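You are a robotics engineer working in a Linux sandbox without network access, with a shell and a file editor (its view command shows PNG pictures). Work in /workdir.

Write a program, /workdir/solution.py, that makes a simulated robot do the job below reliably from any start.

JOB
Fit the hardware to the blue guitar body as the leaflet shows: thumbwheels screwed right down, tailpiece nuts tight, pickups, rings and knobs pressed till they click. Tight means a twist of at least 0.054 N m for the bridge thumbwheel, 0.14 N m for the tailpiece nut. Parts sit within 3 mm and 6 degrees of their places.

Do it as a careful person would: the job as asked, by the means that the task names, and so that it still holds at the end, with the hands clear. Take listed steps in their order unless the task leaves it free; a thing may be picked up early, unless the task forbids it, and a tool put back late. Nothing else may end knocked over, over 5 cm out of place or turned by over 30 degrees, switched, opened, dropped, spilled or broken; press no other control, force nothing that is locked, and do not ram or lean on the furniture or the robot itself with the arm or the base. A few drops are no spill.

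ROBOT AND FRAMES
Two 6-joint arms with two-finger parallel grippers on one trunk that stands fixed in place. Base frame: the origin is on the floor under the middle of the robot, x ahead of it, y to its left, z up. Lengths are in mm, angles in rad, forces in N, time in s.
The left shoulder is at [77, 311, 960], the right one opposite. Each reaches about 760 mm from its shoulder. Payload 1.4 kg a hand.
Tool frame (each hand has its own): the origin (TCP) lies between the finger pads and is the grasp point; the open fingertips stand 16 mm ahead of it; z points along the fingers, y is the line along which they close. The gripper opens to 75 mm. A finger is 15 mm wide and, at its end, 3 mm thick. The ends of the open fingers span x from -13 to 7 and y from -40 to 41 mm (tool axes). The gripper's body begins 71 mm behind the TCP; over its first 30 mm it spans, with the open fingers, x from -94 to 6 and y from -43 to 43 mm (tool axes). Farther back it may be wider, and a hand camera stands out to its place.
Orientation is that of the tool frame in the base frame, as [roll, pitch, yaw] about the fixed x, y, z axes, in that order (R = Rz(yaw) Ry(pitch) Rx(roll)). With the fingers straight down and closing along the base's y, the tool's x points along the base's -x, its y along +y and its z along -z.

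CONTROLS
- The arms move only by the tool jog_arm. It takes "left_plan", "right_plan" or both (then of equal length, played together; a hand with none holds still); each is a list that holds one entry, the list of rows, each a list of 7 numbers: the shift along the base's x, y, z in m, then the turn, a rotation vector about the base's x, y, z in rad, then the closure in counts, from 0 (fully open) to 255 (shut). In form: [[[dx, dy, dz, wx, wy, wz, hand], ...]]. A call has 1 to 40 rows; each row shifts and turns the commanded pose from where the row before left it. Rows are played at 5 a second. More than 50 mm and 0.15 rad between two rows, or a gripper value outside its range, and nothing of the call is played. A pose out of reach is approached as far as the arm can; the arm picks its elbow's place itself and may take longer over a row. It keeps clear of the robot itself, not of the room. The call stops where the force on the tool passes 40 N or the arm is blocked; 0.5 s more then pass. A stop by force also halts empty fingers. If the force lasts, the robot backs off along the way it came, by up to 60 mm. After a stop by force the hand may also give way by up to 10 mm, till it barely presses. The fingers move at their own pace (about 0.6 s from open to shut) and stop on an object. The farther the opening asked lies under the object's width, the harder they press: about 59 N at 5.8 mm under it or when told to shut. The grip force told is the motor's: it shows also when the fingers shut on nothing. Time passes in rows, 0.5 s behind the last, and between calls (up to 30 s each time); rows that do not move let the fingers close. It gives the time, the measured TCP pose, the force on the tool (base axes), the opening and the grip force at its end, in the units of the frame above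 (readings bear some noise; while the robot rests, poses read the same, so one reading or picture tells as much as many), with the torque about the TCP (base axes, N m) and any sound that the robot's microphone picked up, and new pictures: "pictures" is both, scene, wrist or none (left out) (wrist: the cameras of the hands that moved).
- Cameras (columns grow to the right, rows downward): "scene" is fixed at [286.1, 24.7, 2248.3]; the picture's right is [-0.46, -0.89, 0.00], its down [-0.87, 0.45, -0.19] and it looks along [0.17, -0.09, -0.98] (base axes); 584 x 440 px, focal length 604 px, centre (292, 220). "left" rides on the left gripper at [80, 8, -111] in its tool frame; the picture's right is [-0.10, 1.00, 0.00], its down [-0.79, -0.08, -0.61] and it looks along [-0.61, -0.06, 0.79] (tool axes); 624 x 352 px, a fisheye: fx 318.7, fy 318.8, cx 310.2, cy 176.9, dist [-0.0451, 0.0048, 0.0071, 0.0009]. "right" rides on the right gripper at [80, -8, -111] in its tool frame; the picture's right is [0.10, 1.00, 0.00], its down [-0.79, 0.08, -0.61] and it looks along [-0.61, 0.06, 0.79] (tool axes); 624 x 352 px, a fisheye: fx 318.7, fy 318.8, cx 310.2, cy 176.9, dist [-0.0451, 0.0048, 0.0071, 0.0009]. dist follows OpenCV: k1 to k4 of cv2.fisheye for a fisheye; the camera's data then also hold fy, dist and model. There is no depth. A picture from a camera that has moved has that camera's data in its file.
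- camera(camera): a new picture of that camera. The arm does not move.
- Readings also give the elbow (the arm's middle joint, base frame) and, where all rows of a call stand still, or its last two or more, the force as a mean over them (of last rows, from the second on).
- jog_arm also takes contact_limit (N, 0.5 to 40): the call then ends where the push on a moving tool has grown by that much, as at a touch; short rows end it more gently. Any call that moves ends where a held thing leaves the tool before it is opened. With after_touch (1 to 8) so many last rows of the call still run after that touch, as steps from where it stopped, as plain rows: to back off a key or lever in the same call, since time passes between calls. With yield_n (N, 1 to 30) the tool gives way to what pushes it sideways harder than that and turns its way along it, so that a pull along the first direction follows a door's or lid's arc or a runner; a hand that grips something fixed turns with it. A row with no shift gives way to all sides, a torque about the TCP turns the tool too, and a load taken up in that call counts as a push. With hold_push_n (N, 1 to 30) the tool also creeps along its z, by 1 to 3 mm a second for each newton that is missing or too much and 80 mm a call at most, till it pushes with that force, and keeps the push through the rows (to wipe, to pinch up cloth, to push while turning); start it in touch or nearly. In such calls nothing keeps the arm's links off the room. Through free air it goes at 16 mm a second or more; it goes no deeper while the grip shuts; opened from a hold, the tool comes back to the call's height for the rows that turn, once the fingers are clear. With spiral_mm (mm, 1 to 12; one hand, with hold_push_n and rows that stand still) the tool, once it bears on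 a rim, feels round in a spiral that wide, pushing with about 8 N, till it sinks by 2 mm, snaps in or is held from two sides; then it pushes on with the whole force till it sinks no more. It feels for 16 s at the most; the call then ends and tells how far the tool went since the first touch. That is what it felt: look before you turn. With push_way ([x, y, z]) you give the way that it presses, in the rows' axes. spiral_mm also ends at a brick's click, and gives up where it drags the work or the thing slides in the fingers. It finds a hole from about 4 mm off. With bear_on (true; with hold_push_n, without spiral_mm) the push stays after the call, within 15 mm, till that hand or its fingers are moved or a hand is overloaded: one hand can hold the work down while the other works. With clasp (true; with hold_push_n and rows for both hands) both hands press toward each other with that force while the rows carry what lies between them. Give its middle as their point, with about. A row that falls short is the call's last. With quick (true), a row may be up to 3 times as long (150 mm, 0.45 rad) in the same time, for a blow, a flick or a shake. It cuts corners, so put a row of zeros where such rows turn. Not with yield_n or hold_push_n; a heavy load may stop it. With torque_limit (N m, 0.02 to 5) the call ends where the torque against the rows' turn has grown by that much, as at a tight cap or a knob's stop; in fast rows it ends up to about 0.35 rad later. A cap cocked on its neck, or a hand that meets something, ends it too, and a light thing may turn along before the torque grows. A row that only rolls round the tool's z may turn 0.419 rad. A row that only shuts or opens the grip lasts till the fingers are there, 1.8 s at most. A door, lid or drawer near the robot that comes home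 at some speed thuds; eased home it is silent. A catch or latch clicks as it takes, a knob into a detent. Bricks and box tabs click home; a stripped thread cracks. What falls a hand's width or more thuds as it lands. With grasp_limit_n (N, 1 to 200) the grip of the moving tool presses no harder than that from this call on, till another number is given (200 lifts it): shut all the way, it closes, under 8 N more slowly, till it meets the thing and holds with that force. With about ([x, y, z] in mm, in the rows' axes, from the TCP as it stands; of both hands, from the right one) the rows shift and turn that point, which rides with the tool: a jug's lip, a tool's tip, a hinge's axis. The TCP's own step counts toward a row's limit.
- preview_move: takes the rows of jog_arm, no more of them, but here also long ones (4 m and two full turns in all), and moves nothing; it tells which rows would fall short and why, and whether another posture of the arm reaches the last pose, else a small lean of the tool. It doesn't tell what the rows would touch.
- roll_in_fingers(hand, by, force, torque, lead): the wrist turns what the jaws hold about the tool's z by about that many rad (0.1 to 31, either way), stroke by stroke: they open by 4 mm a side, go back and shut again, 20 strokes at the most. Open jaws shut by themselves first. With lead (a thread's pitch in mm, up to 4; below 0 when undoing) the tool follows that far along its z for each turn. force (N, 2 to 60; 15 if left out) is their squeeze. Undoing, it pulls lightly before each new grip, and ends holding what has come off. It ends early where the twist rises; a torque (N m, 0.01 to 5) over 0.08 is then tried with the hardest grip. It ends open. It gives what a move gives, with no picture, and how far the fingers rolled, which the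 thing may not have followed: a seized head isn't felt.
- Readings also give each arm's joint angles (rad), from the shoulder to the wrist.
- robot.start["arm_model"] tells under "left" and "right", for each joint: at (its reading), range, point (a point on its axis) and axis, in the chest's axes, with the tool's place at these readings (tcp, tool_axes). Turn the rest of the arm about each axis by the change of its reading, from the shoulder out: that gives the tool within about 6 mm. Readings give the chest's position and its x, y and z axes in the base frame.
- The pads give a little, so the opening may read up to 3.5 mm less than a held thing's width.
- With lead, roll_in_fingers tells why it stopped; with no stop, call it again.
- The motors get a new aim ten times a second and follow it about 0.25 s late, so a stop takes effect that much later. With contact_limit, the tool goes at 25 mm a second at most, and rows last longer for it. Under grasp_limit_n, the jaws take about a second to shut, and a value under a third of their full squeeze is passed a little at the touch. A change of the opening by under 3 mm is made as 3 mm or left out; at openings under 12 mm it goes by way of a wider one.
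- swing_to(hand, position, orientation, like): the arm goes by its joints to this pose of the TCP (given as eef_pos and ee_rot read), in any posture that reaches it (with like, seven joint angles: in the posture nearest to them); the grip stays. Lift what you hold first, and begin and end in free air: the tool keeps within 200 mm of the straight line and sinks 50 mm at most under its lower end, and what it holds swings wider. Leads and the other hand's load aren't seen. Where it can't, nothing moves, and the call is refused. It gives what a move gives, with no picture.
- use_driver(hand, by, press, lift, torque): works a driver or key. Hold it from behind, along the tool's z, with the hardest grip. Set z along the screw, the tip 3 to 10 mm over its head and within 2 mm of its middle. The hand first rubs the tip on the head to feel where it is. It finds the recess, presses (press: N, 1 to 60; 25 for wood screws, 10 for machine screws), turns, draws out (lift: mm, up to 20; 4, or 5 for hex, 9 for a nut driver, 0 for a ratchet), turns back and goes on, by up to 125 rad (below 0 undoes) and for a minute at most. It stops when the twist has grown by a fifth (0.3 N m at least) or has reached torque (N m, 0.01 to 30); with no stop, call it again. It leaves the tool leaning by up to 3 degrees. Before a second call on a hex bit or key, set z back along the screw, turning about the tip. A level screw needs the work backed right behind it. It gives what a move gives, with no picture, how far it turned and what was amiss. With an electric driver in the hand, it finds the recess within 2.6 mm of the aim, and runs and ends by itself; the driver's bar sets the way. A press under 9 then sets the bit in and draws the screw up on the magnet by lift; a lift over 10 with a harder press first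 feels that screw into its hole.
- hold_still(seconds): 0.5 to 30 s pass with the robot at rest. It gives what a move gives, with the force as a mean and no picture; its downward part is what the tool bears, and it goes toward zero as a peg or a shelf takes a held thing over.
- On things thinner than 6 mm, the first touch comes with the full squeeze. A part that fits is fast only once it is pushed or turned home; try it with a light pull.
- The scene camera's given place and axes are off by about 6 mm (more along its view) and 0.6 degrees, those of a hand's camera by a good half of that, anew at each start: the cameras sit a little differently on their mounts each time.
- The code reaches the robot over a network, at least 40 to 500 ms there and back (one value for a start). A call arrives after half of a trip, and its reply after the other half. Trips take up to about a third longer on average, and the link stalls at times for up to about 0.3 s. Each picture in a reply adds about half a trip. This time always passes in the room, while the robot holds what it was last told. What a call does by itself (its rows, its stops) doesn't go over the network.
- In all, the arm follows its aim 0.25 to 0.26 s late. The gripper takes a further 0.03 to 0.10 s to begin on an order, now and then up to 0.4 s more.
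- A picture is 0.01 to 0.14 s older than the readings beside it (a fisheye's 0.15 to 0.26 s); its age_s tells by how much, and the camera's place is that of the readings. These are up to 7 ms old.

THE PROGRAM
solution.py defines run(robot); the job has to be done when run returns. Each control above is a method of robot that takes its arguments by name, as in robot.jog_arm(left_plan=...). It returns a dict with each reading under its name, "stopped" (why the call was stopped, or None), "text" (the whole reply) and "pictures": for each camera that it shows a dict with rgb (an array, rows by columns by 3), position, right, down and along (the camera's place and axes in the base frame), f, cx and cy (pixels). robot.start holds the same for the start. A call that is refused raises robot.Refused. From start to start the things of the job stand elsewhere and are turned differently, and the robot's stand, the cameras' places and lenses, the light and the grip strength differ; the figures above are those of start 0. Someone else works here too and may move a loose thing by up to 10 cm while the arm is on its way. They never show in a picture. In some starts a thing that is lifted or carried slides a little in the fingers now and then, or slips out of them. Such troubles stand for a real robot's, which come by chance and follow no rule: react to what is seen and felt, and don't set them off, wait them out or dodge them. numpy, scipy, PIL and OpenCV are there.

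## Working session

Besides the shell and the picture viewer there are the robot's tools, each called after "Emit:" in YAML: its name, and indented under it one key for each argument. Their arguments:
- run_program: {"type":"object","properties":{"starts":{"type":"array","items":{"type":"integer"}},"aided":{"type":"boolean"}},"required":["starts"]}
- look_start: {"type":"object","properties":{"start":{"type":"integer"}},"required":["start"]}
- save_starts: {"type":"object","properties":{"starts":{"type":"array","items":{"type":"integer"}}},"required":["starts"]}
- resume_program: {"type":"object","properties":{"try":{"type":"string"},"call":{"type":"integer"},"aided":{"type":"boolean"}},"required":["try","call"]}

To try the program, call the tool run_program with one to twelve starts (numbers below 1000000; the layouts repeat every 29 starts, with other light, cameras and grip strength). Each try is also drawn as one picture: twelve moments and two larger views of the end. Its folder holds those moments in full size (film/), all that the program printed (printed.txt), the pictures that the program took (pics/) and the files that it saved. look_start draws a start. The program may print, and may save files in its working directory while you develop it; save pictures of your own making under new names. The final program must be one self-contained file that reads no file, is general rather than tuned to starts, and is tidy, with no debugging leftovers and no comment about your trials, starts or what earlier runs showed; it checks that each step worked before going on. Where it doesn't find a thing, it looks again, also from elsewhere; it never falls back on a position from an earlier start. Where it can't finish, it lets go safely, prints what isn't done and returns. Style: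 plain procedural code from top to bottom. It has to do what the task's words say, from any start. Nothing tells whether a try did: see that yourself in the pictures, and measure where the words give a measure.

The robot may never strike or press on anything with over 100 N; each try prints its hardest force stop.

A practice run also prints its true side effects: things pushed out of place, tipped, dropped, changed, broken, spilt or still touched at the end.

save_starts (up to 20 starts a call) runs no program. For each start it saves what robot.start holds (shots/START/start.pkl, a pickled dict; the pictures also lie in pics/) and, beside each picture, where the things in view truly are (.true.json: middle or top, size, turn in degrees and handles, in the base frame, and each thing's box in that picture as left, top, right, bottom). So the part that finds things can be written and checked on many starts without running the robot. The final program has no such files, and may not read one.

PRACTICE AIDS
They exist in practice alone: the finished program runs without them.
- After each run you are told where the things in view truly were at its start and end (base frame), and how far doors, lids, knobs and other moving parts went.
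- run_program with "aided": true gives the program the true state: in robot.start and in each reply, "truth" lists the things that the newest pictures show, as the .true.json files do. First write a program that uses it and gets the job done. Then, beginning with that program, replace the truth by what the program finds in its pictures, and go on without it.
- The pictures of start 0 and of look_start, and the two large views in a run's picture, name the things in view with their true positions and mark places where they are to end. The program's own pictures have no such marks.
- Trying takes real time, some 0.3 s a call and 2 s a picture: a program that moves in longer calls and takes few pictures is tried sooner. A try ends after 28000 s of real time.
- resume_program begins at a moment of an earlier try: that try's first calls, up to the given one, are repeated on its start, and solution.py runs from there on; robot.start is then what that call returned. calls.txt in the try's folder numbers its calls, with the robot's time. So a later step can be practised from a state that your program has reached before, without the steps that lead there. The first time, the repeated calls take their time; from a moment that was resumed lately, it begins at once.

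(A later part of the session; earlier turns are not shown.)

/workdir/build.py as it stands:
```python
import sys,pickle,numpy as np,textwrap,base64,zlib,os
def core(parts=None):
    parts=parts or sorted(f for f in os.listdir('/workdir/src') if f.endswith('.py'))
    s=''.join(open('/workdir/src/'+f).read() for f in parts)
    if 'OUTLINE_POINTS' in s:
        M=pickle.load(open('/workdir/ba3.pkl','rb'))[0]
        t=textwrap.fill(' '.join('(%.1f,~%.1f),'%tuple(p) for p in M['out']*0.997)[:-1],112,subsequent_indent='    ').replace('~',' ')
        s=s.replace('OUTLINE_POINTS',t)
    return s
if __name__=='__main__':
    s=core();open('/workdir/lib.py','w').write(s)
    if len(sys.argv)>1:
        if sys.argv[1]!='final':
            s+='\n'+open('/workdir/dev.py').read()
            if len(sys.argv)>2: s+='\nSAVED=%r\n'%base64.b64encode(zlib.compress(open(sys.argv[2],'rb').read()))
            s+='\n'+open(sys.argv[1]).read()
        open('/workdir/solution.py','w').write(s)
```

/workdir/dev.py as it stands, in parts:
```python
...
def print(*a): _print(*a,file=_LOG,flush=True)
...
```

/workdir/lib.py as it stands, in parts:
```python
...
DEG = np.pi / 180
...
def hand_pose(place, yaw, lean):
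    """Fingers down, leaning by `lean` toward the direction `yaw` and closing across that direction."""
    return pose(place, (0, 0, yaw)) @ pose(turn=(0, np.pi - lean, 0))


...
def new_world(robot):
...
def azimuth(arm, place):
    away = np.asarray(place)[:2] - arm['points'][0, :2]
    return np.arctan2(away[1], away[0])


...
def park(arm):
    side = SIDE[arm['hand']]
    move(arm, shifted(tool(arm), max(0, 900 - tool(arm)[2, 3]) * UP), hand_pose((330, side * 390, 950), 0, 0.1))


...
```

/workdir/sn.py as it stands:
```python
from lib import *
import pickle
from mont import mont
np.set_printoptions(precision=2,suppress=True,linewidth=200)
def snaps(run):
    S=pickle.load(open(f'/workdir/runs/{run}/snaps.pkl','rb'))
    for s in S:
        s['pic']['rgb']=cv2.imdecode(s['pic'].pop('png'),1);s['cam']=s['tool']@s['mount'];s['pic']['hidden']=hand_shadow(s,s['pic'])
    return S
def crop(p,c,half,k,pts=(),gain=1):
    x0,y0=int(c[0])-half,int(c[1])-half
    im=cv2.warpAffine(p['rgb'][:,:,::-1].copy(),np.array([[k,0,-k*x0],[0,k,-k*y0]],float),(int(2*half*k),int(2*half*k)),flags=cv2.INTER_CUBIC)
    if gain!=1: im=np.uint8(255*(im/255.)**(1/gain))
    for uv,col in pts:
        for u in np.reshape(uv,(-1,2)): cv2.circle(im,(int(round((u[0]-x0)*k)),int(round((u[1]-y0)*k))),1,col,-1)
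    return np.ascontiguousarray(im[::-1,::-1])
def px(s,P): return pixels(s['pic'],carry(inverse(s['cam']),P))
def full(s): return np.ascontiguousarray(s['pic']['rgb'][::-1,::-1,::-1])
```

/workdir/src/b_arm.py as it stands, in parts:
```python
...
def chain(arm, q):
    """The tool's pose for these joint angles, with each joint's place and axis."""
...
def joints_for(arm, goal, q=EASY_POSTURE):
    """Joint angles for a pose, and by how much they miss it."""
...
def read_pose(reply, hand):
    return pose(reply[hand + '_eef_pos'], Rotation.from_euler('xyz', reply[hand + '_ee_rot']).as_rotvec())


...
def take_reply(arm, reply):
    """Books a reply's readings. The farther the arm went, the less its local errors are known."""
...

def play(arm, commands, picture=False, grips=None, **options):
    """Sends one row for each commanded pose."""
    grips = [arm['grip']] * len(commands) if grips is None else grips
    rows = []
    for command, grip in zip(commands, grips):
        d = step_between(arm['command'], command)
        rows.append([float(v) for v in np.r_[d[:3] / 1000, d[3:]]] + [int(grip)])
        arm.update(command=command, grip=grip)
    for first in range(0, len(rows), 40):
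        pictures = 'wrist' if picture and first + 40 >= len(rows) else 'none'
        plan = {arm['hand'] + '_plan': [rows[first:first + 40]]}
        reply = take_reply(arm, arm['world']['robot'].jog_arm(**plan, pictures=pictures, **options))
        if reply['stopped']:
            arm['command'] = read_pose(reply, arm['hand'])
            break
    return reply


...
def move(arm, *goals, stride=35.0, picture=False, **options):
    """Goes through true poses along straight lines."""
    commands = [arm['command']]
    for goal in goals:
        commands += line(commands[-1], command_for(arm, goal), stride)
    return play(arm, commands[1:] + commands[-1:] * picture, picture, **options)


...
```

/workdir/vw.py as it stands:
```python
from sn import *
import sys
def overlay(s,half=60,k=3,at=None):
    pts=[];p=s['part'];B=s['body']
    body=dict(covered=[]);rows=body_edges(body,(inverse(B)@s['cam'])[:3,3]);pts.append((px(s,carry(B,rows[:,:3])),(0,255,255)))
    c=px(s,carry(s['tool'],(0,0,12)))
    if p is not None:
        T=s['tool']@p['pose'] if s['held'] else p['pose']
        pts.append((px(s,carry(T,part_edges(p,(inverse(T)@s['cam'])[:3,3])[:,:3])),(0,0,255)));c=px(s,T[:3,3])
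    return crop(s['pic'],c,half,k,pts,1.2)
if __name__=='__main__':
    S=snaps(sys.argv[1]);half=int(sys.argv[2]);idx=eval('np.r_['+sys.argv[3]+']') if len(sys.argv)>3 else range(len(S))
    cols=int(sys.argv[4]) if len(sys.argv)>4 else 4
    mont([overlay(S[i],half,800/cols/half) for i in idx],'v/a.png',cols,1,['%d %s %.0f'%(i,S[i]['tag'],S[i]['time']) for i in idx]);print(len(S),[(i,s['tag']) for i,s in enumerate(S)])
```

Emit:
run_program:
  starts: [0,9]
  aided: true

```text
start 0: the program ran to its end; ended at 246 s after 116 calls; force stops 0; side effects: build wheel is still touched; picture: runs/016_start0/film.png
truly, at the start (base frame, mm): saddle bridge middle [436.0, -425.0, 753.0], turned -91.0 degrees; stop tailpiece middle [437.0, -345.0, 753.0], turned -91.0 degrees; silver neck pickup middle [652.0, -429.0, 760.0], turned -91.0 degrees; pickup ring middle [547.0, -427.0, 750.0], turned -91.0 degrees; black bridge pickup middle [653.0, -349.0, 760.0], turned -91.0 degrees; pickup ring middle [548.0, -347.0, 750.0], turned -91.0 degrees; bridge thumbwheel middle [633.0, 326.0, 756.0], turned -90.0 degrees; tailpiece nut middle [586.0, 344.0, 753.0], turned 125.0 degrees; gold volume knob middle [434.0, 404.0, 748.0], turned 175.0 degrees; black tone knob middle [383.0, 349.0, 754.0], turned 126.0 degrees; bridge thumbwheel middle [633.0, 250.0, 756.0], turned -90.0 degrees; tailpiece nut middle [589.0, 249.0, 753.0], turned -126.0 degrees; gold volume knob middle [465.0, 242.0, 754.0], turned 107.0 degrees; black tone knob middle [425.0, 229.0, 754.0], turned -90.0 degrees; hand microphone middle [234.0, 419.0, 774.0], turned 94.0 degrees; cassette winder crank middle [240.0, 634.0, 792.0], turned to -0.0 degrees (shut 0.0, open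 360.0)
truly, at the end (base frame, mm): saddle bridge middle [436.0, -425.0, 753.0], turned -91.0 degrees; stop tailpiece middle [437.0, -345.0, 753.0], turned -91.0 degrees; silver neck pickup middle [652.0, -429.0, 760.0], turned -91.0 degrees; pickup ring middle [547.0, -427.0, 750.0], turned -91.0 degrees; black bridge pickup middle [653.0, -349.0, 760.0], turned -91.0 degrees; pickup ring middle [548.0, -347.0, 750.0], turned -91.0 degrees; bridge thumbwheel middle [409.0, 3.0, 794.0], turned -148.0 degrees; tailpiece nut middle [586.0, 344.0, 753.0], turned 125.0 degrees; gold volume knob middle [434.0, 404.0, 748.0], turned 175.0 degrees; black tone knob middle [383.0, 349.0, 754.0], turned 126.0 degrees; bridge thumbwheel middle [633.0, 250.0, 756.0], turned -90.0 degrees; tailpiece nut middle [589.0, 249.0, 753.0], turned -126.0 degrees; gold volume knob middle [465.0, 242.0, 754.0], turned 107.0 degrees; black tone knob middle [425.0, 229.0, 754.0], turned -90.0 degrees; blue guitar body middle [471.0, -37.0, 777.0], turned -63.0 degrees; pickup tray middle [539.0, -387.0, 746.0], turned -91.0 degrees
truly, parts that move: cassette winder crank turns from 0 (shut) to 360 (open) degrees: -0 at the start, -0 to -0 on the way, -0 at the end

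start 9: the program ran to its end; ended at 248 s after 133 calls; force stops 0; side effects: none; picture: runs/016_start9/film.png
truly, at the start (base frame, mm): saddle bridge middle [369.0, -382.0, 753.0], turned -90.0 degrees; stop tailpiece middle [370.0, -302.0, 753.0], turned -90.0 degrees; silver neck pickup middle [585.0, -383.0, 760.0], turned -90.0 degrees; pickup ring middle [480.0, -382.0, 750.0], turned -90.0 degrees; black bridge pickup middle [586.0, -303.0, 760.0], turned -90.0 degrees; pickup ring middle [481.0, -302.0, 750.0], turned -90.0 degrees; bridge thumbwheel middle [583.0, 376.0, 756.0], turned -90.0 degrees; tailpiece nut middle [535.0, 465.0, 747.0], turned 55.0 degrees; gold volume knob middle [464.0, 459.0, 748.0], turned 132.0 degrees; black tone knob middle [409.0, 458.0, 748.0], turned -81.0 degrees; bridge thumbwheel middle [583.0, 300.0, 756.0], turned -90.0 degrees; tailpiece nut middle [547.0, 303.0, 753.0], turned 170.0 degrees; gold volume knob middle [443.0, 300.0, 754.0], turned -90.0 degrees; black tone knob middle [349.0, 299.0, 754.0], turned -148.0 degrees; hand microphone middle [184.0, 469.0, 774.0], turned 94.0 degrees; cassette winder crank middle [190.0, 684.0, 792.0], turned to -0.0 degrees (shut 0.0, open 360.0)
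truly, at the end (base frame, mm): saddle bridge middle [369.0, -382.0, 753.0], turned -90.0 degrees; stop tailpiece middle [370.0, -302.0, 753.0], turned -90.0 degrees; silver neck pickup middle [585.0, -383.0, 760.0], turned -90.0 degrees; pickup ring middle [480.0, -382.0, 750.0], turned -90.0 degrees; black bridge pickup middle [586.0, -303.0, 760.0], turned -90.0 degrees; pickup ring middle [481.0, -302.0, 750.0], turned -90.0 degrees; bridge thumbwheel middle [580.0, 375.0, 756.0], turned 7.0 degrees; gold volume knob middle [464.0, 459.0, 748.0], turned 132.0 degrees; black tone knob middle [409.0, 458.0, 748.0], turned -81.0 degrees; bridge thumbwheel middle [584.0, 308.0, 756.0], turned -88.0 degrees; tailpiece nut middle [548.0, 308.0, 753.0], turned 171.0 degrees; black tone knob middle [350.0, 301.0, 754.0], turned -147.0 degrees; blue guitar body middle [439.0, 8.0, 777.0], turned -61.0 degrees; pickup tray middle [473.0, -342.0, 746.0], turned -90.0 degrees; knob tray middle [478.0, 344.0, 749.0], turned -88.0 degrees
truly, parts that move: cassette winder crank turns from 0 (shut) to 360 (open) degrees: -0 at the start, -0 to -0 on the way, -0 at the end
```

```bash
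cd /workdir; sed -n '/CHECKPOINT wheel/,$p' runs/016_start0/log.txt | grep -v settle | cut -c1-330; grep probe runs/016_start0/log.txt; echo; sed -n '/CHECKPOINT near/,$p' runs/016_start9/log.txt | grep -vE '^   (\.| )'  | cut -c1-300
```

```text
CHECKPOINT wheel 143.4
   . 88 144.6 l [430.94 -13.25 826.48] lead [-0.06  0.02 -0.23  0.16  0.58 -0.09] F [0.8, -1.0, -0.1] [0.02, 0.02, -0.03] w 19.8 28.5
   . 89 145.7 l [430.94 -13.25 826.48] lead [-0.02  0.19 -0.62  0.58  0.58  0.1 ] F [1.0, -1.3, -0.6] [0.01, 0.01, 0.03] w 19.8 28.0
   . 90 146.9 l [430.91 -13.35 826.5 ] lead [-0.07  0.15 -0.64  0.6   0.55  0.06] F [0.0, -0.4, 0.2] [-0.01, 0.02, 0.0] w 19.8 28.2
start (0, 0) 0.644684747572836 [-1.07 -0.44 26.45 -0.34  0.21 -0.1 ]
   . 91 148.2 l [432.62 -14.7  825.17] lead [ 0.01  0.5  -0.06  0.1   0.44 -0.01] F [-1.0, 0.3, 1.0] [0.01, 0.02, 0.03] w 19.8 27.9
sink 20.7 0.6549692080537027 [ 1.35 -0.46 25.06 -0.37 -0.35 -0.09] [   2.58    0.1    16.54   -0.03 -146.49   -0.1 ]
   >> 167.0 None ['the left tool went since the first touch: [0.2, -0.6, -2.2]']
   . 92 167.0 l [430.31 -16.81 803.34] lead [-1.02 -0.34 -6.18 10.38 -1.64 -1.03] F [-3.08, 2.56, 7.43] [-0.01, 0.04, 0.0] w 19.1 28.5
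spiral 0.5361051716156688 [ 1.81  0.11  4.98  0.81 -3.84  1.18] [   1.81    0.09   15.92   -0.04 -146.51   -0.12]
   >> 168.2 stopped in row 1 (left hand): the force on the tool changed by as much as was asked; the commanded pose now lies on the row's line, as far along as the tool got ["stopped in row 1 (left hand): the force on the tool changed by as much as was asked; the commanded pose now lies on the row's line, as far along as the too
   . 93 168.2 l [432.07 -15.41 804.08] lead [ -2.53   0.76 -12.93  16.08  -2.57  -2.27] F [-0.3, -0.3, 1.0] [0.04, -0.05, -0.02] w 19.1 28.9
   . 94 169.3 l [414.73  -1.58 805.84] lead [-0.21 -1.85 -2.92  0.29 -0.68 -0.21] F [-3.5, 3.4, -9.7] [-0.06, -0.1, 0.02] w 19.1 28.3
up 0.4631721179078834 [-22.28  -0.59   6.1    0.52   4.25   0.26]
   . 95 170.6 l [415.1   -1.24 805.89] lead [-0.23 -1.5  -2.01 -1.47 -0.71 -0.38] F [-2.4, 1.9, -6.7] [-0.01, -0.09, 0.06] w 19.1 28.8
   . 96 171.7 l [415.25  -1.39 806.11] lead [-0.21 -1.57 -1.85 -1.67 -0.7  -0.38] F [-4.3, 2.4, -6.7] [-0.01, -0.06, 0.09] w 19.1 28.8
   . 97 172.8 l [415.25  -1.39 806.11] lead [-0.21 -1.57 -1.85 -1.67 -0.7  -0.38] F [-2.99, 2.37, -6.76] [0.01, -0.12, 0.03] w 19.1 28.5
start (-2, 0) 0.4903468350985268 [-22.08  -0.12   6.4    0.42   3.98   0.3 ]
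   . 98 174.4 l [414.89  -1.61 805.91] lead [-0.14 -0.35 -1.63 -2.08 -0.36 -0.12] F [-1.6, 1.2, -2.4] [0.04, -0.04, 0.01] w 19.1 28.5
sink 20.7 0.6397950525327193 [-22.48  -0.57   6.09   0.33   3.43   0.16] [   2.2     0.09   15.78   -0.03 -147.61   -0.11]
   >> 192.5 None ['the left tool went since the first touch: [0.6, 0.7, -1.8]']
   . 99 192.5 l [416.53   1.22 802.44] lead [ 2.21  1.46 -7.52  6.13  5.69  2.76] F [-4.59, 2.74, 7.64] [0.09, 0.07, -0.09] w 19.4 29.1
spiral 0.5798480614810169 [-21.8    1.33   3.74  -3.26  -0.62  -3.32] [   1.66    0.08   15.38   -0.02 -147.42   -0.08]
   >> 193.6 stopped in row 1 (left hand): the force on the tool changed by as much as was asked; the commanded pose now lies on the row's line, as far along as the tool got ["stopped in row 1 (left hand): the force on the tool changed by as much as was asked; the commanded pose now lies on the row's line, as far along as the too
   . 100 193.6 l [415.78  -0.01 803.52] lead [  0.49   2.57 -14.3   11.75   5.32   1.39] F [0.0, -0.5, -0.5] [0.13, -0.03, -0.02] w 19.4 29.9
   . 101 194.9 l [413.33   2.71 805.89] lead [ 0.12 -1.67 -2.92 -0.93  0.29  0.28] F [-2.0, 1.7, -10.6] [0.0, 0.0, 0.01] w 19.1 28.5
up 0.4002419875648204 [-26.63   1.51   6.59  -0.17   5.    -0.12]
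   . 102 196.2 l [413.76   2.66 805.2 ] lead [-0.07 -1.22 -2.24 -2.82  0.25  0.08] F [-3.9, 3.1, -4.4] [-0.05, -0.09, -0.02] w 19.1 29.2
   . 103 197.3 l [413.73   2.69 805.2 ] lead [ 0.02 -1.2  -2.23 -2.83  0.2  -0.05] F [-3.7, 3.2, -3.9] [-0.08, -0.08, 0.0] w 19.1 27.9
   . 104 198.4 l [413.73   2.69 805.2 ] lead [ 0.   -1.2  -2.23 -2.83  0.19 -0.08] F [-3.5, 2.5, -5.0] [-0.11, -0.1, -0.05] w 19.1 28.6
start (0, 2) 0 [-26.45   1.78   5.85  -0.12   5.49   0.01]
   . 105 200.1 l [413.72   2.66 804.96] lead [-0.02 -0.37 -1.16 -4.26  0.09 -0.05] F [-4.8, 5.0, 0.4] [-0.11, -0.03, -0.05] w 19.1 28.7
sink 20.7 0.3747807062540548 [-26.46   1.75   5.66  -0.14   5.56   0.05] [   1.56    0.06   15.26   -0.03 -147.99   -0.09]
   >> 217.9 None ['the left tool went since the first touch: [-0.2, 1.0, -1.3]']
   . 106 217.9 l [413.33   4.67 802.16] lead [  1.78   3.77 -12.4   10.76   4.48   1.01] F [-5.1, 1.4, 7.56] [-0.19, -0.06, -0.09] w 19.4 29.4
spiral 0.5759123809660708 [-26.21   2.09   3.96  -3.16  -3.11  -1.65] [   1.5     0.05   15.06   -0.02 -148.73   -0.06]
   >> 219.2 stopped in row 1 (left hand): the force on the tool changed by as much as was asked; the commanded pose now lies on the row's line, as far along as the tool got ["stopped in row 1 (left hand): the force on the tool changed by as much as was asked; the commanded pose now lies on the row's line, as far along as the too
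   . 107 219.2 l [412.96   3.94 802.95] lead [  0.01   4.85 -19.    16.02   3.92  -0.47] F [0.0, -1.1, 0.8] [0.0, -0.14, -0.03] w 19.4 29.3
   . 108 220.4 l [413.9    1.99 805.41] lead [ 0.22 -1.98 -2.45 -1.34  0.67  0.24] F [2.4, -2.6, -9.1] [-0.03, 0.12, -0.03] w 19.1 28.8
up 0.4046343079337243 [-26.14   1.21   6.26  -0.53   5.35  -0.15]
   . 109 221.7 l [413.22   1.71 804.98] lead [ 0.32 -1.68 -1.52 -2.83  0.38  0.21] F [2.9, -1.4, -4.6] [-0.04, 0.17, -0.07] w 19.1 28.3
   . 110 222.8 l [413.27   1.66 805.  ] lead [ 0.27 -1.71 -1.52 -2.81  0.24  0.04] F [0.2, 0.5, -5.5] [-0.06, 0.08, -0.03] w 19.1 28.4
   . 111 223.9 l [413.27   1.66 804.99] lead [ 0.22 -1.73 -1.51 -2.81  0.05 -0.07] F [-0.6, 0.1, -5.3] [0.0, 0.08, -0.05] w 19.1 28.6
start (-3, -2) 0 [-26.39   0.74   5.85   0.02   5.34   0.38]
   . 112 225.6 l [413.06   1.83 804.29] lead [ 0.2  -0.65 -1.01 -3.57  0.07  0.01] F [-0.4, -1.2, 1.1] [-0.01, 0.11, -0.02] w 19.1 28.7
sink 20.7 0 [-26.65   0.73   5.15   0.01   5.25   0.38] [   1.49    0.03   15.04   -0.02 -149.04   -0.06]
   >> 243.2 None ['the left tool went since the first touch: [0.3, 0.7, -0.9]']
   . 113 243.2 l [414.31   3.87 802.26] lead [ 2.27  2.3  -8.86  6.8   5.1   2.85] F [-4.22, 2.05, 7.65] [0.23, -0.03, -0.08] w 19.4 29.5
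spiral 0.6256920551770764 [-25.89   2.03   3.64  -2.91  -0.87  -2.89] [   1.71    0.03   15.     -0.02 -149.51   -0.06]
   >> 244.4 stopped in row 1 (left hand): the force on the tool changed by as much as was asked; the commanded pose now lies on the row's line, as far along as the tool got ["stopped in row 1 (left hand): the force on the tool changed by as much as was asked; the commanded pose now lies on the row's line, as far along as the too
   . 114 244.4 l [413.42   3.01 803.33] lead [  0.54   3.61 -15.87  12.41   4.72   1.44] F [-1.1, 0.5, 0.2] [0.19, -0.12, 0.02] w 19.4 29.1
   . 115 245.7 l [414.02   1.49 804.69] lead [ 0.02 -2.15 -2.36 -1.37  0.22  0.04] F [-4.7, 4.4, -9.5] [-0.14, 0.01, -0.07] w 19.1 28.8
up 0.37084744126934205 [-26.19   1.     5.45  -0.22   5.48   0.06]
probe mean [-0.09 -0.18  0.25 -0.04 -0.23 -0.22] half [ 0.23  0.43 -0.48  0.42  0.45  0.46]
probe mean [ 0.3   0.43 -0.42  0.32  0.77  0.67] half [ 0.18  0.28 -0.23  0.17  0.44  0.33]
probe mean [ 0.19  0.63 -0.59  0.31  0.38  0.15] half [ 0.11  0.34 -0.26  0.2   0.37  0.31]

CHECKPOINT near 96.7
probe mean [ 0.8  -0.5   0.65 -0.24  0.11  1.16] half [ 0.18  0.42 -0.37  0.35  0.28  0.41]
   >> 104.6 stopped in row 1 (left hand): the force on the tool changed by as much as was asked; the commanded pose now lies on the row's line, as far along as the tool got ["stopped in row 1 (left hand): the force on the tool changed by as much as was asked; the commanded pose now lies on the row's
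probe mean [ 0.26  0.42 -0.11  0.13  0.34  0.3 ] half [ 0.12  0.38 -0.3   0.27  0.18  0.23]
   >> 112.7 stopped in row 1 (left hand): the force on the tool changed by as much as was asked; the commanded pose now lies on the row's line, as far along as the tool got ["stopped in row 1 (left hand): the force on the tool changed by as much as was asked; the commanded pose now lies on the row's
probe mean [ 0.18  0.32 -0.42  0.28  0.22  0.26] half [ 0.12  0.45 -0.4   0.34  0.24  0.22]
FETCH thumbwheel [558.19 371.53 753.  ] lean 18.0 yaw 8.17094586017251 -42.03114874674664
take see 0 [558.19 371.53 753.     0.     0.     0.  ]
take see 0 [558.19 371.53 753.     0.     0.     0.  ]
take see 0 [558.19 371.53 753.     0.     0.     0.  ]
grip 11.1 [   4.38    1.06   18.63   11.63 -160.78   -1.27]
in hand 0.35749303463428966 [   4.14   -0.01   18.59    0.   -161.21    0.  ]
   >> 134.6 stopped in row 4 (left hand): the held thing left the tool; the commanded pose is now the measured one ['stopped in row 4 (left hand): the held thing left the tool; the commanded pose is now the measured one']
lifted 0 [   4.14   -0.01   18.59    0.   -161.21    0.  ]
hover 0 [-0.98 -1.38 55.21  0.06 -0.19 -0.3 ]
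hover 0 [-0.75  0.07 29.6   0.15  0.03  0.11] [   4.14   -0.01   18.59    0.   -161.21    0.  ]
hover 0 [-0.95 -0.46 29.44  0.02  0.1  -0.07] [   4.14   -0.01   18.59    0.   -161.21    0.  ]
hover 0 [-1.07 -0.45 28.75  0.02  0.02 -0.1 ] [   4.14   -0.01   18.59    0.   -161.21    0.  ]
CHECKPOINT wheel 149.2
start (0, 0) 0 [-0.43 -0.38 29.07  0.02 -0.08 -0.08]
sink 20.7 0 [ 1.56 -0.25 25.67  0.04 -0.44 -0.05] [   4.14   -0.01   18.59    0.   -161.21    0.  ]
   >> 171.4 None ['the left tool went since the first touch: [-0.4, -0.5, 0.0]']
spiral 0 [-0.08 -0.22 20.03  1.97 -0.13  0.53] [   4.14   -0.01   18.59    0.   -161.21    0.  ]
   >> 172.2 stopped in row 1 (left hand): the force on the tool changed by as much as was asked; the commanded pose now lies on the row's line, as far along as the tool got ["stopped in row 1 (left hand): the force on the tool changed by as much as was asked; the commanded pose now lies on the row's
up 0 [-1.06 -4.16 31.74 -0.08  0.11 -0.11]
start (-2, 0) 0 [-1.13 -2.01 28.95 -0.03 -0.22  0.04]
sink 20.7 0 [-0.1  -1.84 23.54 -0.04 -0.23  0.03] [   4.14   -0.01   18.59    0.   -161.21    0.  ]
   >> 195.6 None ['the left tool went since the first touch: [-0.3, -0.4, -0.1]']
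spiral 0 [-0.1  -1.75 19.97  1.69 -0.33  0.8 ] [   4.14   -0.01   18.59    0.   -161.21    0.  ]
   >> 196.6 stopped in row 1 (left hand): the force on the tool changed by as much as was asked; the commanded pose now lies on the row's line, as far along as the tool got ["stopped in row 1 (left hand): the force on the tool changed by as much as was asked; the commanded pose now lies on the row's
up 0 [-0.75 -4.91 31.15 -0.28  0.46 -0.26]
start (0, 2) 0 [ 0.26  0.09 27.59 -0.18 -0.17 -0.11]
sink 20.7 0 [ 2.58  0.26 23.96 -0.16 -0.52 -0.11] [   4.14   -0.01   18.59    0.   -161.21    0.  ]
   >> 219.9 None ['the left tool went since the first touch: [-0.1, -0.7, 0.1]']
spiral 0 [ 3.12  0.36 20.66  1.86 -2.09  0.53] [   4.14   -0.01   18.59    0.   -161.21    0.  ]
   >> 220.9 stopped in row 1 (left hand): the force on the tool changed by as much as was asked; the commanded pose now lies on the row's line, as far along as the tool got ["stopped in row 1 (left hand): the force on the tool changed by as much as was asked; the commanded pose now lies on the row's
up 0 [-1.99 -4.15 32.34 -0.17  0.58 -0.09]
start (-3, -2) 0 [-3.18 -4.07 26.76 -0.11  0.19 -0.09]
sink 20.7 0 [-1.89 -4.   23.72 -0.09 -0.35 -0.08] [   4.14   -0.01   18.59    0.   -161.21    0.  ]
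   >> 245.7 None ['the left tool went since the first touch: [0.4, -1.6, -2.8]']
spiral 0.3899716477240221 [ 1.54 -8.71 -0.82 -2.08  2.35 -0.63] [   2.97   -0.13   18.14    0.01 -160.27    0.03]
   >> 246.8 stopped in row 1 (left hand): the force on the tool changed by as much as was asked; the commanded pose now lies on the row's line, as far along as the tool got ["stopped in row 1 (left hand): the force on the tool changed by as much as was asked; the commanded pose now lies on the row's
up 0 [ 0.47 -0.78 33.88  0.2  -0.   -0.02]
```

```bash
cd /workdir; cat > solution.py <<'E'
def run(robot):
    print(list(robot.start.keys()))
    for rows in ([[0,0,0,0,0,0,0]],[[0.01,0,0,0,0,0,0]],[[0.8,0,0,0,0,0,0]]):
        r=robot.preview_move(left_plan=[rows]);print({k:v for k,v in r.items() if k!='pictures'})
    r=robot.jog_arm(left_plan=[[[0.02,0,0,0,0,0,0]]]);print(r['text'])
    r=robot.hold_still(seconds=0.5);print(r['text'])
    r=robot.swing_to(hand='left',position=[300,400,950],orientation=[3.14159,0,3.14159]);print(r['text'])
    r=robot.roll_in_fingers(hand='left',by=0.5,force=5,lead=1);print(r['text'])
E
python3 vw.py 016_start0 70 "8,9,10,11,12,13,14,16"
```

```text
20 [(0, 'approach'), (1, 'approach'), (2, 'at'), (3, 'grip'), (4, 'lifted'), (5, 'hover'), (6, 'hover'), (7, 'hover'), (8, 'sink'), (9, 'spiral'), (10, 'up'), (11, 'sink'), (12, 'spiral'), (13, 'up'), (14, 'sink'), (15, 'spiral'), (16, 'up'), (17, 'sink'), (18, 'spiral'), (19, 'up')]
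```

Emit:
run_program:
  starts: [0]
  aided: true

```text
start 0: the program ran to its end; ended at 10 s after 7 calls; force stops 0; side effects: none; picture: runs/017_start0/film.png
truly, at the start (base frame, mm): saddle bridge middle [436.0, -425.0, 753.0], turned -91.0 degrees; stop tailpiece middle [437.0, -345.0, 753.0], turned -91.0 degrees; silver neck pickup middle [652.0, -429.0, 760.0], turned -91.0 degrees; pickup ring middle [547.0, -427.0, 750.0], turned -91.0 degrees; black bridge pickup middle [653.0, -349.0, 760.0], turned -91.0 degrees; pickup ring middle [548.0, -347.0, 750.0], turned -91.0 degrees; bridge thumbwheel middle [633.0, 326.0, 756.0], turned -90.0 degrees; tailpiece nut middle [586.0, 344.0, 753.0], turned 125.0 degrees; gold volume knob middle [434.0, 404.0, 748.0], turned 175.0 degrees; black tone knob middle [383.0, 349.0, 754.0], turned 126.0 degrees; bridge thumbwheel middle [633.0, 250.0, 756.0], turned -90.0 degrees; tailpiece nut middle [589.0, 249.0, 753.0], turned -126.0 degrees; gold volume knob middle [465.0, 242.0, 754.0], turned 107.0 degrees; black tone knob middle [425.0, 229.0, 754.0], turned -90.0 degrees; hand microphone middle [234.0, 419.0, 774.0], turned 94.0 degrees; cassette winder crank middle [240.0, 634.0, 792.0], turned to -0.0 degrees (shut 0.0, open 360.0)
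truly, at the end (base frame, mm): saddle bridge middle [436.0, -425.0, 753.0], turned -91.0 degrees; stop tailpiece middle [437.0, -345.0, 753.0], turned -91.0 degrees; silver neck pickup middle [652.0, -429.0, 760.0], turned -91.0 degrees; pickup ring middle [547.0, -427.0, 750.0], turned -91.0 degrees; black bridge pickup middle [653.0, -349.0, 760.0], turned -91.0 degrees; pickup ring middle [548.0, -347.0, 750.0], turned -91.0 degrees; bridge thumbwheel middle [633.0, 326.0, 756.0], turned -90.0 degrees; tailpiece nut middle [586.0, 344.0, 753.0], turned 125.0 degrees; gold volume knob middle [434.0, 404.0, 748.0], turned 175.0 degrees; black tone knob middle [383.0, 349.0, 754.0], turned 126.0 degrees; bridge thumbwheel middle [633.0, 250.0, 756.0], turned -90.0 degrees; tailpiece nut middle [589.0, 249.0, 753.0], turned -126.0 degrees; gold volume knob middle [465.0, 242.0, 754.0], turned 107.0 degrees; black tone knob middle [425.0, 229.0, 754.0], turned -90.0 degrees; hand microphone middle [234.0, 419.0, 774.0], turned 94.0 degrees; cassette winder crank middle [240.0, 634.0, 792.0], turned to -0.0 degrees (shut 0.0, open 360.0)
truly, parts that move: cassette winder crank turns from 0 (shut) to 360 (open) degrees: -0 at the start, -0 to -0 on the way, -0 at the end
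1.583, -0.562]
right_elbow: [95.0, -322.0, 1223.1]
left joints allow a turn about the tool's z of: [1.571, -2.793]
chest position: [0.0, 0.1, 959.9]
chest axes: [[1.0, 0.0, 0.0], [0.0, 1.0, 0.0], [0.0, 0.0, 1.0]]
time: 2.4
left_eef_pos: [277.1, 463.8, 1015.8]
left_ee_rot: [3.124, 0.002, -3.14]
left_contact_force: [-1.7, 0.9, -0.7]
left_mean force: [-0.36, -0.11, -0.75]
left_moment: [0.02, -0.02, -0.01]
left_width: 74.9
left_grip_force: 0.1
left_joint angles: [-0.553, 0.136, 0.0, 1.538, 1.457, 1.585, -0.552]
left_elbow: [107.9, 329.0, 1222.1]
right_eef_pos: [263.1, -458.3, 1019.7]
right_ee_rot: [-3.126, 0.002, -3.141]
right_contact_force: [0.3, -0.4, -0.1]
right_mean force: [-0.07, -0.13, 0.0]
right_moment: [-0.01, -0.02, 0.0]
right_width: 74.9
right_grip_force: 0.1
right_joint angles: [-0.564, 0.082, 0.0, 1.581, 1.47, 1.583, -0.562]
right_elbow: [95.0, -322.0, 1223.1]
chest position: [0.0, 0.1, 959.9]
chest axes: [[1.0, 0.0, 0.0], [0.0, 1.0, 0.0], [0.0, 0.0, 1.0]]
time: 3.4
left_eef_pos: [300.6, 401.4, 950.2]
left_ee_rot: [3.138, -0.004, -3.14]
left_contact_force: [3.5, 0.7, 1.8]
left_moment: [-0.03, 0.08, -0.05]
left_width: 74.9
left_grip_force: 0.0
left_joint angles: [-0.34, 0.124, 0.0, 1.813, 1.208, 1.574, -0.339]
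left_elbow: [110.2, 318.0, 1222.1]
right_eef_pos: [263.0, -458.4, 1019.7]
right_ee_rot: [-3.126, 0.002, 3.14]
right_contact_force: [-0.7, -0.3, 0.6]
right_moment: [0.0, 0.02, 0.02]
right_width: 74.9
right_grip_force: 0.0
right_joint angles: [-0.564, 0.082, 0.0, 1.581, 1.47, 1.583, -0.562]
right_elbow: [95.0, -322.0, 1223.1]
chest position: [0.0, 0.1, 959.9]
chest axes: [[1.0, 0.0, 0.0], [0.0, 1.0, 0.0], [0.0, 0.0, 1.0]]
time: 10.1
left_eef_pos: [300.3, 400.3, 949.7]
left_ee_rot: [-3.142, -0.002, -3.14]
left_contact_force: [0.6, -0.3, -0.3]
left_mean force: [0.64, 0.2, 0.44]
left_moment: [-0.01, -0.04, -0.01]
left_width: 0.0
left_grip_force: 0.1
left_joint angles: [-0.339, 0.12, 0.0, 1.819, 1.204, 1.571, -0.339]
left_elbow: [109.1, 317.1, 1222.1]
right_eef_pos: [263.1, -458.3, 1019.7]
right_ee_rot: [-3.126, 0.002, -3.141]
right_contact_force: [-0.1, 0.0, 0.0]
right_mean force: [0.03, -0.03, 0.16]
right_moment: [-0.03, -0.01, 0.02]
right_width: 74.9
right_grip_force: 0.0
right_joint angles: [-0.564, 0.082, 0.0, 1.581, 1.47, 1.583, -0.562]
right_elbow: [95.0, -322.0, 1223.1]
chest position: [0.0, 0.1, 959.9]
chest axes: [[1.0, 0.0, 0.0], [0.0, 1.0, 0.0], [0.0, 0.0, 1.0]]
fingers rolled: 0.0
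strokes: 0
stopped: the jaws are shut, and hold nothing
```

View /workdir/v/a.png

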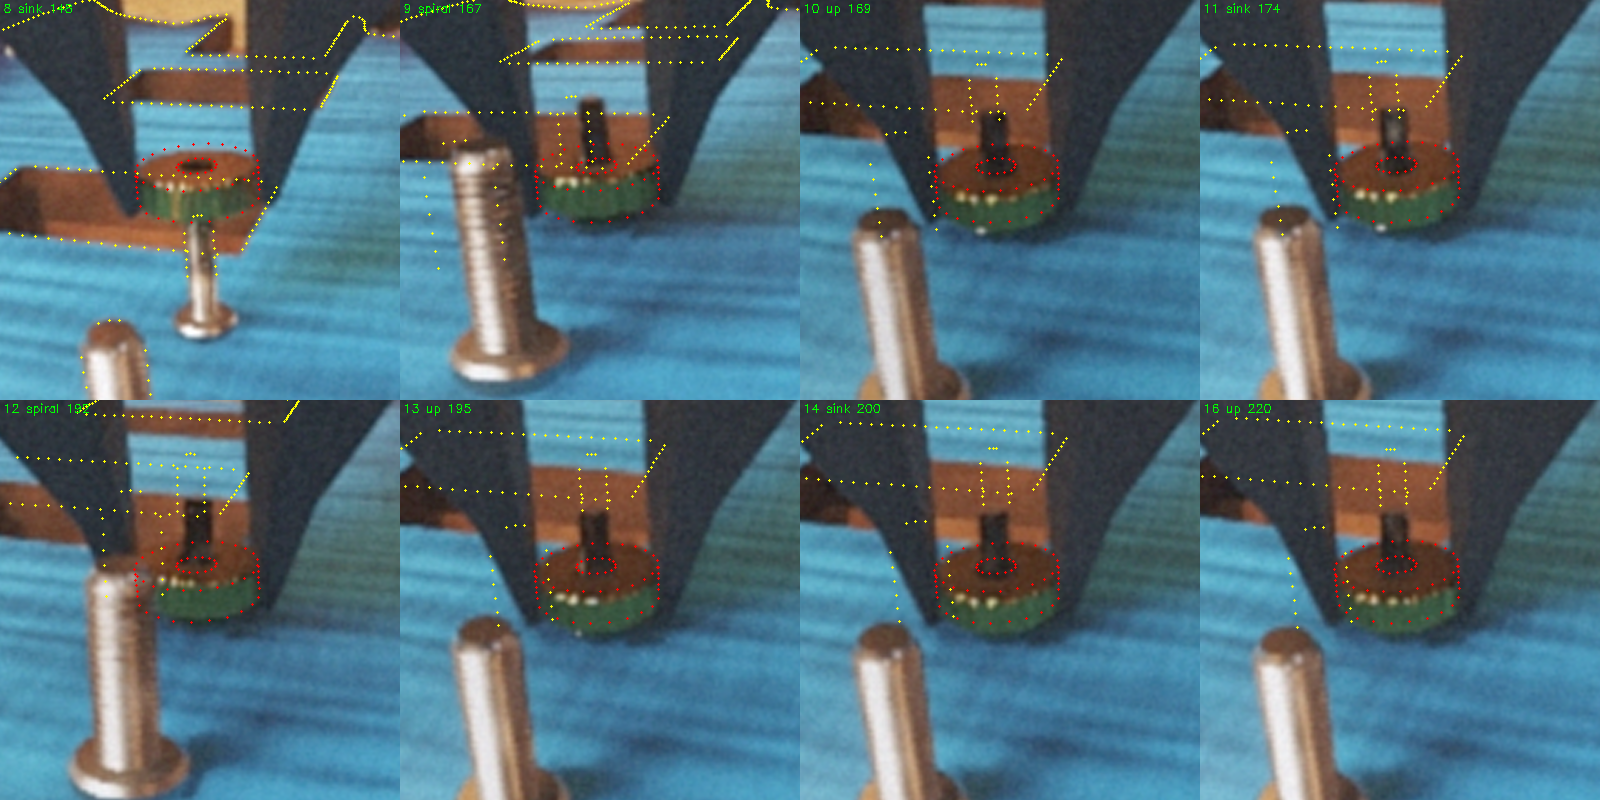

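```bash
cd /workdir; head -c 2600 runs/017_start0/printed.txt; echo; sed -n '/FETCH/,/CHECKPOINT wheel/p' runs/016_start0/log.txt | cut -c1-170 | head -32;  python3 vw.py 016_start0 45 "1,2,3,4,5,6,7,8"
```

```text
['stopped', 'text', 'time', 'left_eef_pos', 'left_ee_rot', 'left_contact_force', 'left_moment', 'left_width', 'left_grip_force', 'left_joint angles', 'left_elbow', 'right_eef_pos', 'right_ee_rot', 'right_contact_force', 'right_moment', 'right_width', 'right_grip_force', 'right_joint angles', 'right_elbow', 'chest position', 'chest axes', 'truth', 'pictures', 'arm_model']
{'stopped': None, 'text': 'every row is in reach', 'every row is in reach': '', 'truth': [{'name': 'saddle bridge', 'centre': [436.0, -425.0, 753.0], 'size': [14.0, 88.0, 14.0], 'yaw': -91.0, 'tilt': 0, 'foot_top_z': [746.0, 760.0]}, {'name': 'stop tailpiece', 'centre': [437.0, -345.0, 753.0], 'size': [19.0, 104.0, 14.0], 'yaw': -91.0, 'tilt': 0, 'foot_top_z': [746.0, 760.0]}, {'name': 'silver neck pickup', 'centre': [652.0, -429.0, 760.0], 'size': [38.0, 70.0, 28.0], 'yaw': -91.0, 'tilt': 0, 'foot_top_z': [746.0, 774.0]}, {'name': 'pickup ring', 'centre': [547.0, -427.0, 750.0], 'size': [46.0, 90.0, 8.0], 'yaw': -91.0, 'tilt': 0, 'foot_top_z': [746.0, 754.0]}, {'name': 'black bridge pickup', 'centre': [653.0, -349.0, 760.0], 'size': [38.0, 70.0, 28.0], 'yaw': -91.0, 'tilt': 0, 'foot_top_z': [746.0, 774.0]}, {'name': 'pickup ring', 'centre': [548.0, -347.0, 750.0], 'size': [46.0, 90.0, 8.0], 'yaw': -91.0, 'tilt': 0, 'foot_top_z': [746.0, 754.0]}, {'name': 'bridge thumbwheel', 'centre': [633.0, 326.0, 756.0], 'size': [21.0, 20.0, 6.0], 'yaw': -90.0, 'tilt': 0, 'foot_top_z': [753.0, 759.0]}, {'name': 'tailpiece nut', 'centre': [586.0, 344.0, 753.0], 'size': [19.0, 19.0, 15.0], 'yaw': 125.0, 'tilt':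 0, 'foot_top_z': [746.0, 761.0]}, {'name': 'gold volume knob', 'centre': [434.0, 404.0, 748.0], 'size': [25.0, 25.0, 16.0], 'yaw': 175.0, 'tilt': 0, 'foot_top_z': [740.0, 756.0]}, {'name': 'black tone knob', 'centre': [383.0, 349.0, 754.0], 'size': [25.0, 25.0, 16.0], 'yaw': 126.0, 'tilt': 0, 'foot_top_z': [746.0, 762.0]}, {'name': 'bridge thumbwheel', 'centre': [633.0, 250.0, 756.0], 'size': [21.0, 20.0, 6.0], 'yaw': -90.0, 'tilt': 0, 'foot_top_z': [753.0, 759.0]}, {'name': 'tailpiece nut', 'centre': [589.0, 249.0, 753.0], 'size': [19.0, 19.0, 15.0], 'yaw': -126.0, 'tilt': 0, 'foot_top_z': [746.0, 761.0]}, {'name': 'gold volume knob', 'centre': [465.0, 242.0, 754.0], 'size': [25.0, 25.0, 16.0], 'yaw': 107.0, 'tilt': 0, 'foot_top_z': [746.0, 762.0]}, {'name': 'black tone knob', 'centre': [425.0, 229.0, 754.0], 'size': [25.0, 25.0, 16.0], 'yaw': -90.0, 'tilt': 0, 'foot_top_z': [746.0, 762.0]}, {'name': 'hand microphone', 'centre': [234.0, 419.0, 774.0], 'size': [50.0, 50.0, 162.0], 'yaw': 94.0, '
FETCH thumbwheel [644.13 323.03 753.  ] lean 32.0 yaw 2.257705988838057 -40.549836666084396
   . 70 119.1 l [637.07 323.47 825.37] lead [ 0.07  1.17 -1.68  0.94  0.53  0.29] F [-9.8, -0.4, 0.1] [-0.01, -0.02, -0.01] w 36.4 0.1
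take see 0.7617211174216275 [643.69 322.54 752.98  -0.     0.    -0.  ]
   . 71 120.5 l [640.08 324.17 791.  ] lead [ 0.19  0.74 -0.52  0.59  0.59  0.4 ] F [0.7, 0.8, 0.2] [0.0, 0.01, 0.02] w 36.4 0.0
take see 0.7990448458369552 [643.51 322.5  753.01  -0.01   0.     0.  ]
   . 72 121.9 l [637.45 323.24 770.17] lead [ 0.23  1.09 -0.86  0.42  0.74  0.25] F [0.8, 0.0, 1.0] [-0.02, 0.01, -0.08] w 36.4 0.0
      settle [ 0.76 -0.95 -3.16  0.46  0.39  0.15]
   . 73 123.1 l [637.53 322.94 769.68] lead [ 0.17  0.97 -1.1   0.66  0.67  0.13] F [-1.9, 0.3, -0.5] [0.02, 0.01, -0.07] w 36.4 0.1
      settle [ 0.68 -0.66 -2.67  0.43  0.33  0.12]
   . 74 124.2 l [637.53 322.94 769.68] lead [ 0.15  0.97 -1.1   0.66  0.67  0.07] F [-1.0, 0.2, 0.1] [0.01, 0.0, -0.02] w 36.4 0.1
      settle [ 0.68 -0.66 -2.67  0.43  0.33  0.12]
   . 75 125.3 l [637.53 322.94 769.68] lead [ 0.15  0.97 -1.1   0.66  0.67  0.07] F [-1.78, -0.08, 0.31] [-0.02, 0.0, 0.01] w 36.4 0.1
      settle [ 0.68 -0.66 -2.67  0.43  0.33  0.12]
   . 76 126.4 l [637.53 322.94 769.68] lead [ 0.15  0.97 -1.1   0.66  0.67  0.07] F [-1.78, 0.16, 0.49] [0.01, -0.01, -0.02] w 36.4 0.1
      settle [ 0.68 -0.66 -2.67  0.43  0.33  0.12]
   . 77 127.5 l [637.53 322.84 769.68] lead [ 0.14  0.97 -1.1   0.66  0.66  0.06] F [-1.48, -0.06, 0.38] [-0.01, 0.01, -0.03] w 36.4 0.0
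      settle [ 0.68 -0.56 -2.66  0.43  0.33  0.12]
take see 0.8098031202708017 [643.46 322.5  753.03  -0.02   0.01  -0.  ]
   . 78 129.7 l [637.66 322.89 769.04] lead [ 0.17  0.93 -1.05  0.64  0.68  0.09] F [1.59, 0.04, -0.21] [0.02, 0.08, 0.01] w 19.8 28.6
grip 19.8 [   3.66   -0.49   16.62    2.92 -147.71   -0.27]
in hand 0.816905236312315 [   2.86    0.02   16.48   -0.   -147.65   -0.  ]
   . 79 131.3 l [636.09 322.69 787.63] lead [-0.03 -0.52 -0.27  0.34  0.09  0.05] F [-0.3, 0.2, -0.2] [0.02, -0.08, 0.0] w 19.8 29.1
   . 80 132.8 l [635.16 322.37 863.78] lead [ 0.03  0.13 -1.6   1.39  0.03 -0.03] F [-0.7, 0.3, -1.2] [0.05, -0.05, -0.01] w 19.8 29.1
lifted 0.7545421831165253 [   2.92    0.07   16.43   -0.01 -147.75   -0.03]
   . 81 136.1 l [430.58 -14.26 858.12] lead [-0.04  0.83 -0.59  0.32  0.66 -0.1 ] F [-1.9, 0.8, -1.2] [-0.03, -0.04, -0.01] w 19.8 28.2
hover 0.782737091713424 [-1.22 -2.67 57.59 -0.7   0.02 -0.45]
   . 82 137.7 l [431.43 -14.37 830.08] lead [-0.16  0.42  0.13 -0.19  0.75 -0.02] F [1.8, -1.1, 1.6] [0.01, 0.07, -0.04] w 19.8 27.9
      settle [ 0.93  0.96 -1.03  0.46 -0.28  0.24]
   . 83 138.8 l [431.41 -14.34 829.93] lead [-0.12  0.36 -0.22  0.05  0.75 -0.16] F [-1.5, -0.2, 0.0] [0.0, 0.03, 0.0] w 19.8 28.0
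      settle [ 0.95  0.94 -0.89  0.45 -0.3   0.24]
   . 84 140.0 l [431.4  -14.34 829.92] lead [-0.08  0.35 -0.22 -0.03  0.76 -0.11] F [-1.2, 1.5, 0.5] [-0.02, 0.0, 0.0] w 19.8 28.0
      settle [ 0.96  0.93 -0.87  0.45 -0.3   0.24]
20 [(0, 'approach'), (1, 'approach'), (2, 'at'), (3, 'grip'), (4, 'lifted'), (5, 'hover'), (6, 'hover'), (7, 'hover'), (8, 'sink'), (9, 'spiral'), (10, 'up'), (11, 'sink'), (12, 'spiral'), (13, 'up'), (14, 'sink'), (15, 'spiral'), (16, 'up'), (17, 'sink'), (18, 'spiral'), (19, 'up')]
```

View /workdir/v/a.png

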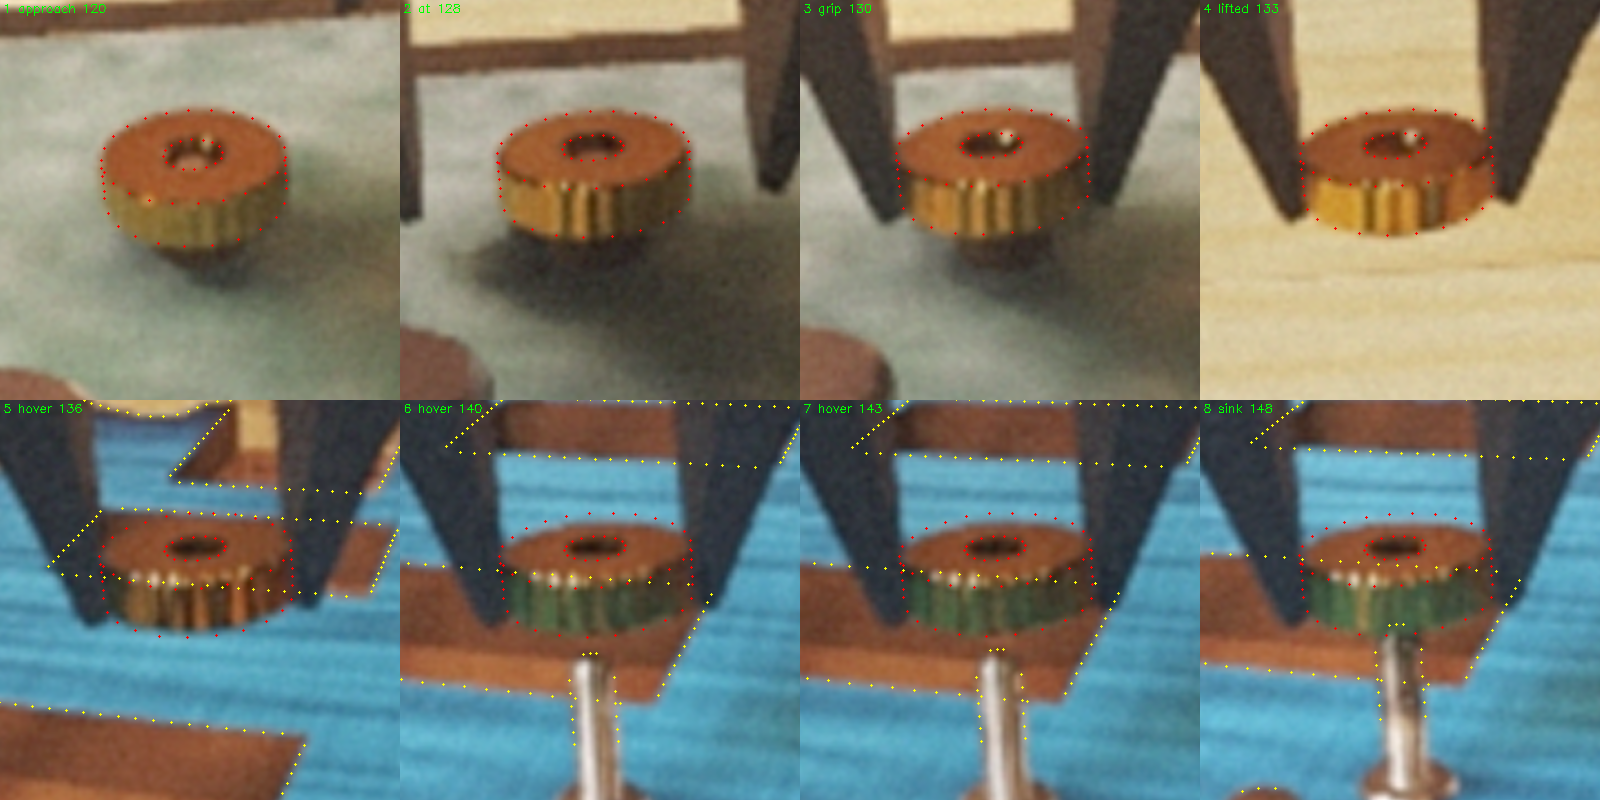

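```bash
cd /workdir; python3 - <<'E'
s=open('src/b_arm.py').read()
s=s.replace('''def play(arm, commands''','''def swing(arm, command):
    """Commands a pose outright, which also tells the command anew after a call has changed it."""
    angles = Rotation.from_matrix(command[:3, :3]).as_euler('xyz')
    reply = arm['world']['robot'].swing_to(hand=arm['hand'], position=command[:3, 3].tolist(), orientation=angles.tolist(),
                                           like=list(arm['reply'][arm['hand'] + '_joint angles']))
    arm['command'] = command
    return take_reply(arm, reply)


def play(arm, commands''')
s=s.replace('''        if reply['stopped']:
            arm['command'] = read_pose(reply, arm['hand'])
            break
''','''        if reply['stopped'] or 'out of reach' in reply['text']:
            swing(arm, read_pose(reply, arm['hand']))
            break
''')
open('src/b_arm.py','w').write(s)
E
cat > ex10.py <<'E'
def run(robot):
    world=new_world(robot);rng=np.random.default_rng(0);D=[]
    try:
        for hand,p,lean in(('left',(430,0,880),0.3),('left',(600,320,860),0.52),('right',(430,100,880),0.5),('left',(380,200,880),0.0)):
            arm=world[hand];T=hand_pose(p,azimuth(arm,p),lean);move(arm,T);swing(arm,T);q0=joints_for(arm,T,arm['q'])[0]
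            for k in range(45):
                q=arm['q'].copy();c0=joints_for(arm,arm['command'],q)[0]
                d=rng.uniform(-1.3,1.3,6)*DEG*np.array([.5,1,1,1,1,1])
                d=np.where(np.abs(q+d-q0)>2*DEG,-d,d)
                n=1 if k%2 else 3
                play(arm,[chain(arm,c0+(q+d-c0)*(j+1)/n)[0] for j in range(n)]);D.append((len(D)//45,n,c0-q,d,arm['q']-q))
            park(arm)
    except Exception: _tb.print_exc();print(_tb.format_exc())
    _pk.dump(D,open('fr.pkl','wb'))
E
python3 build.py ex10.py
```

```text
(no output)
```

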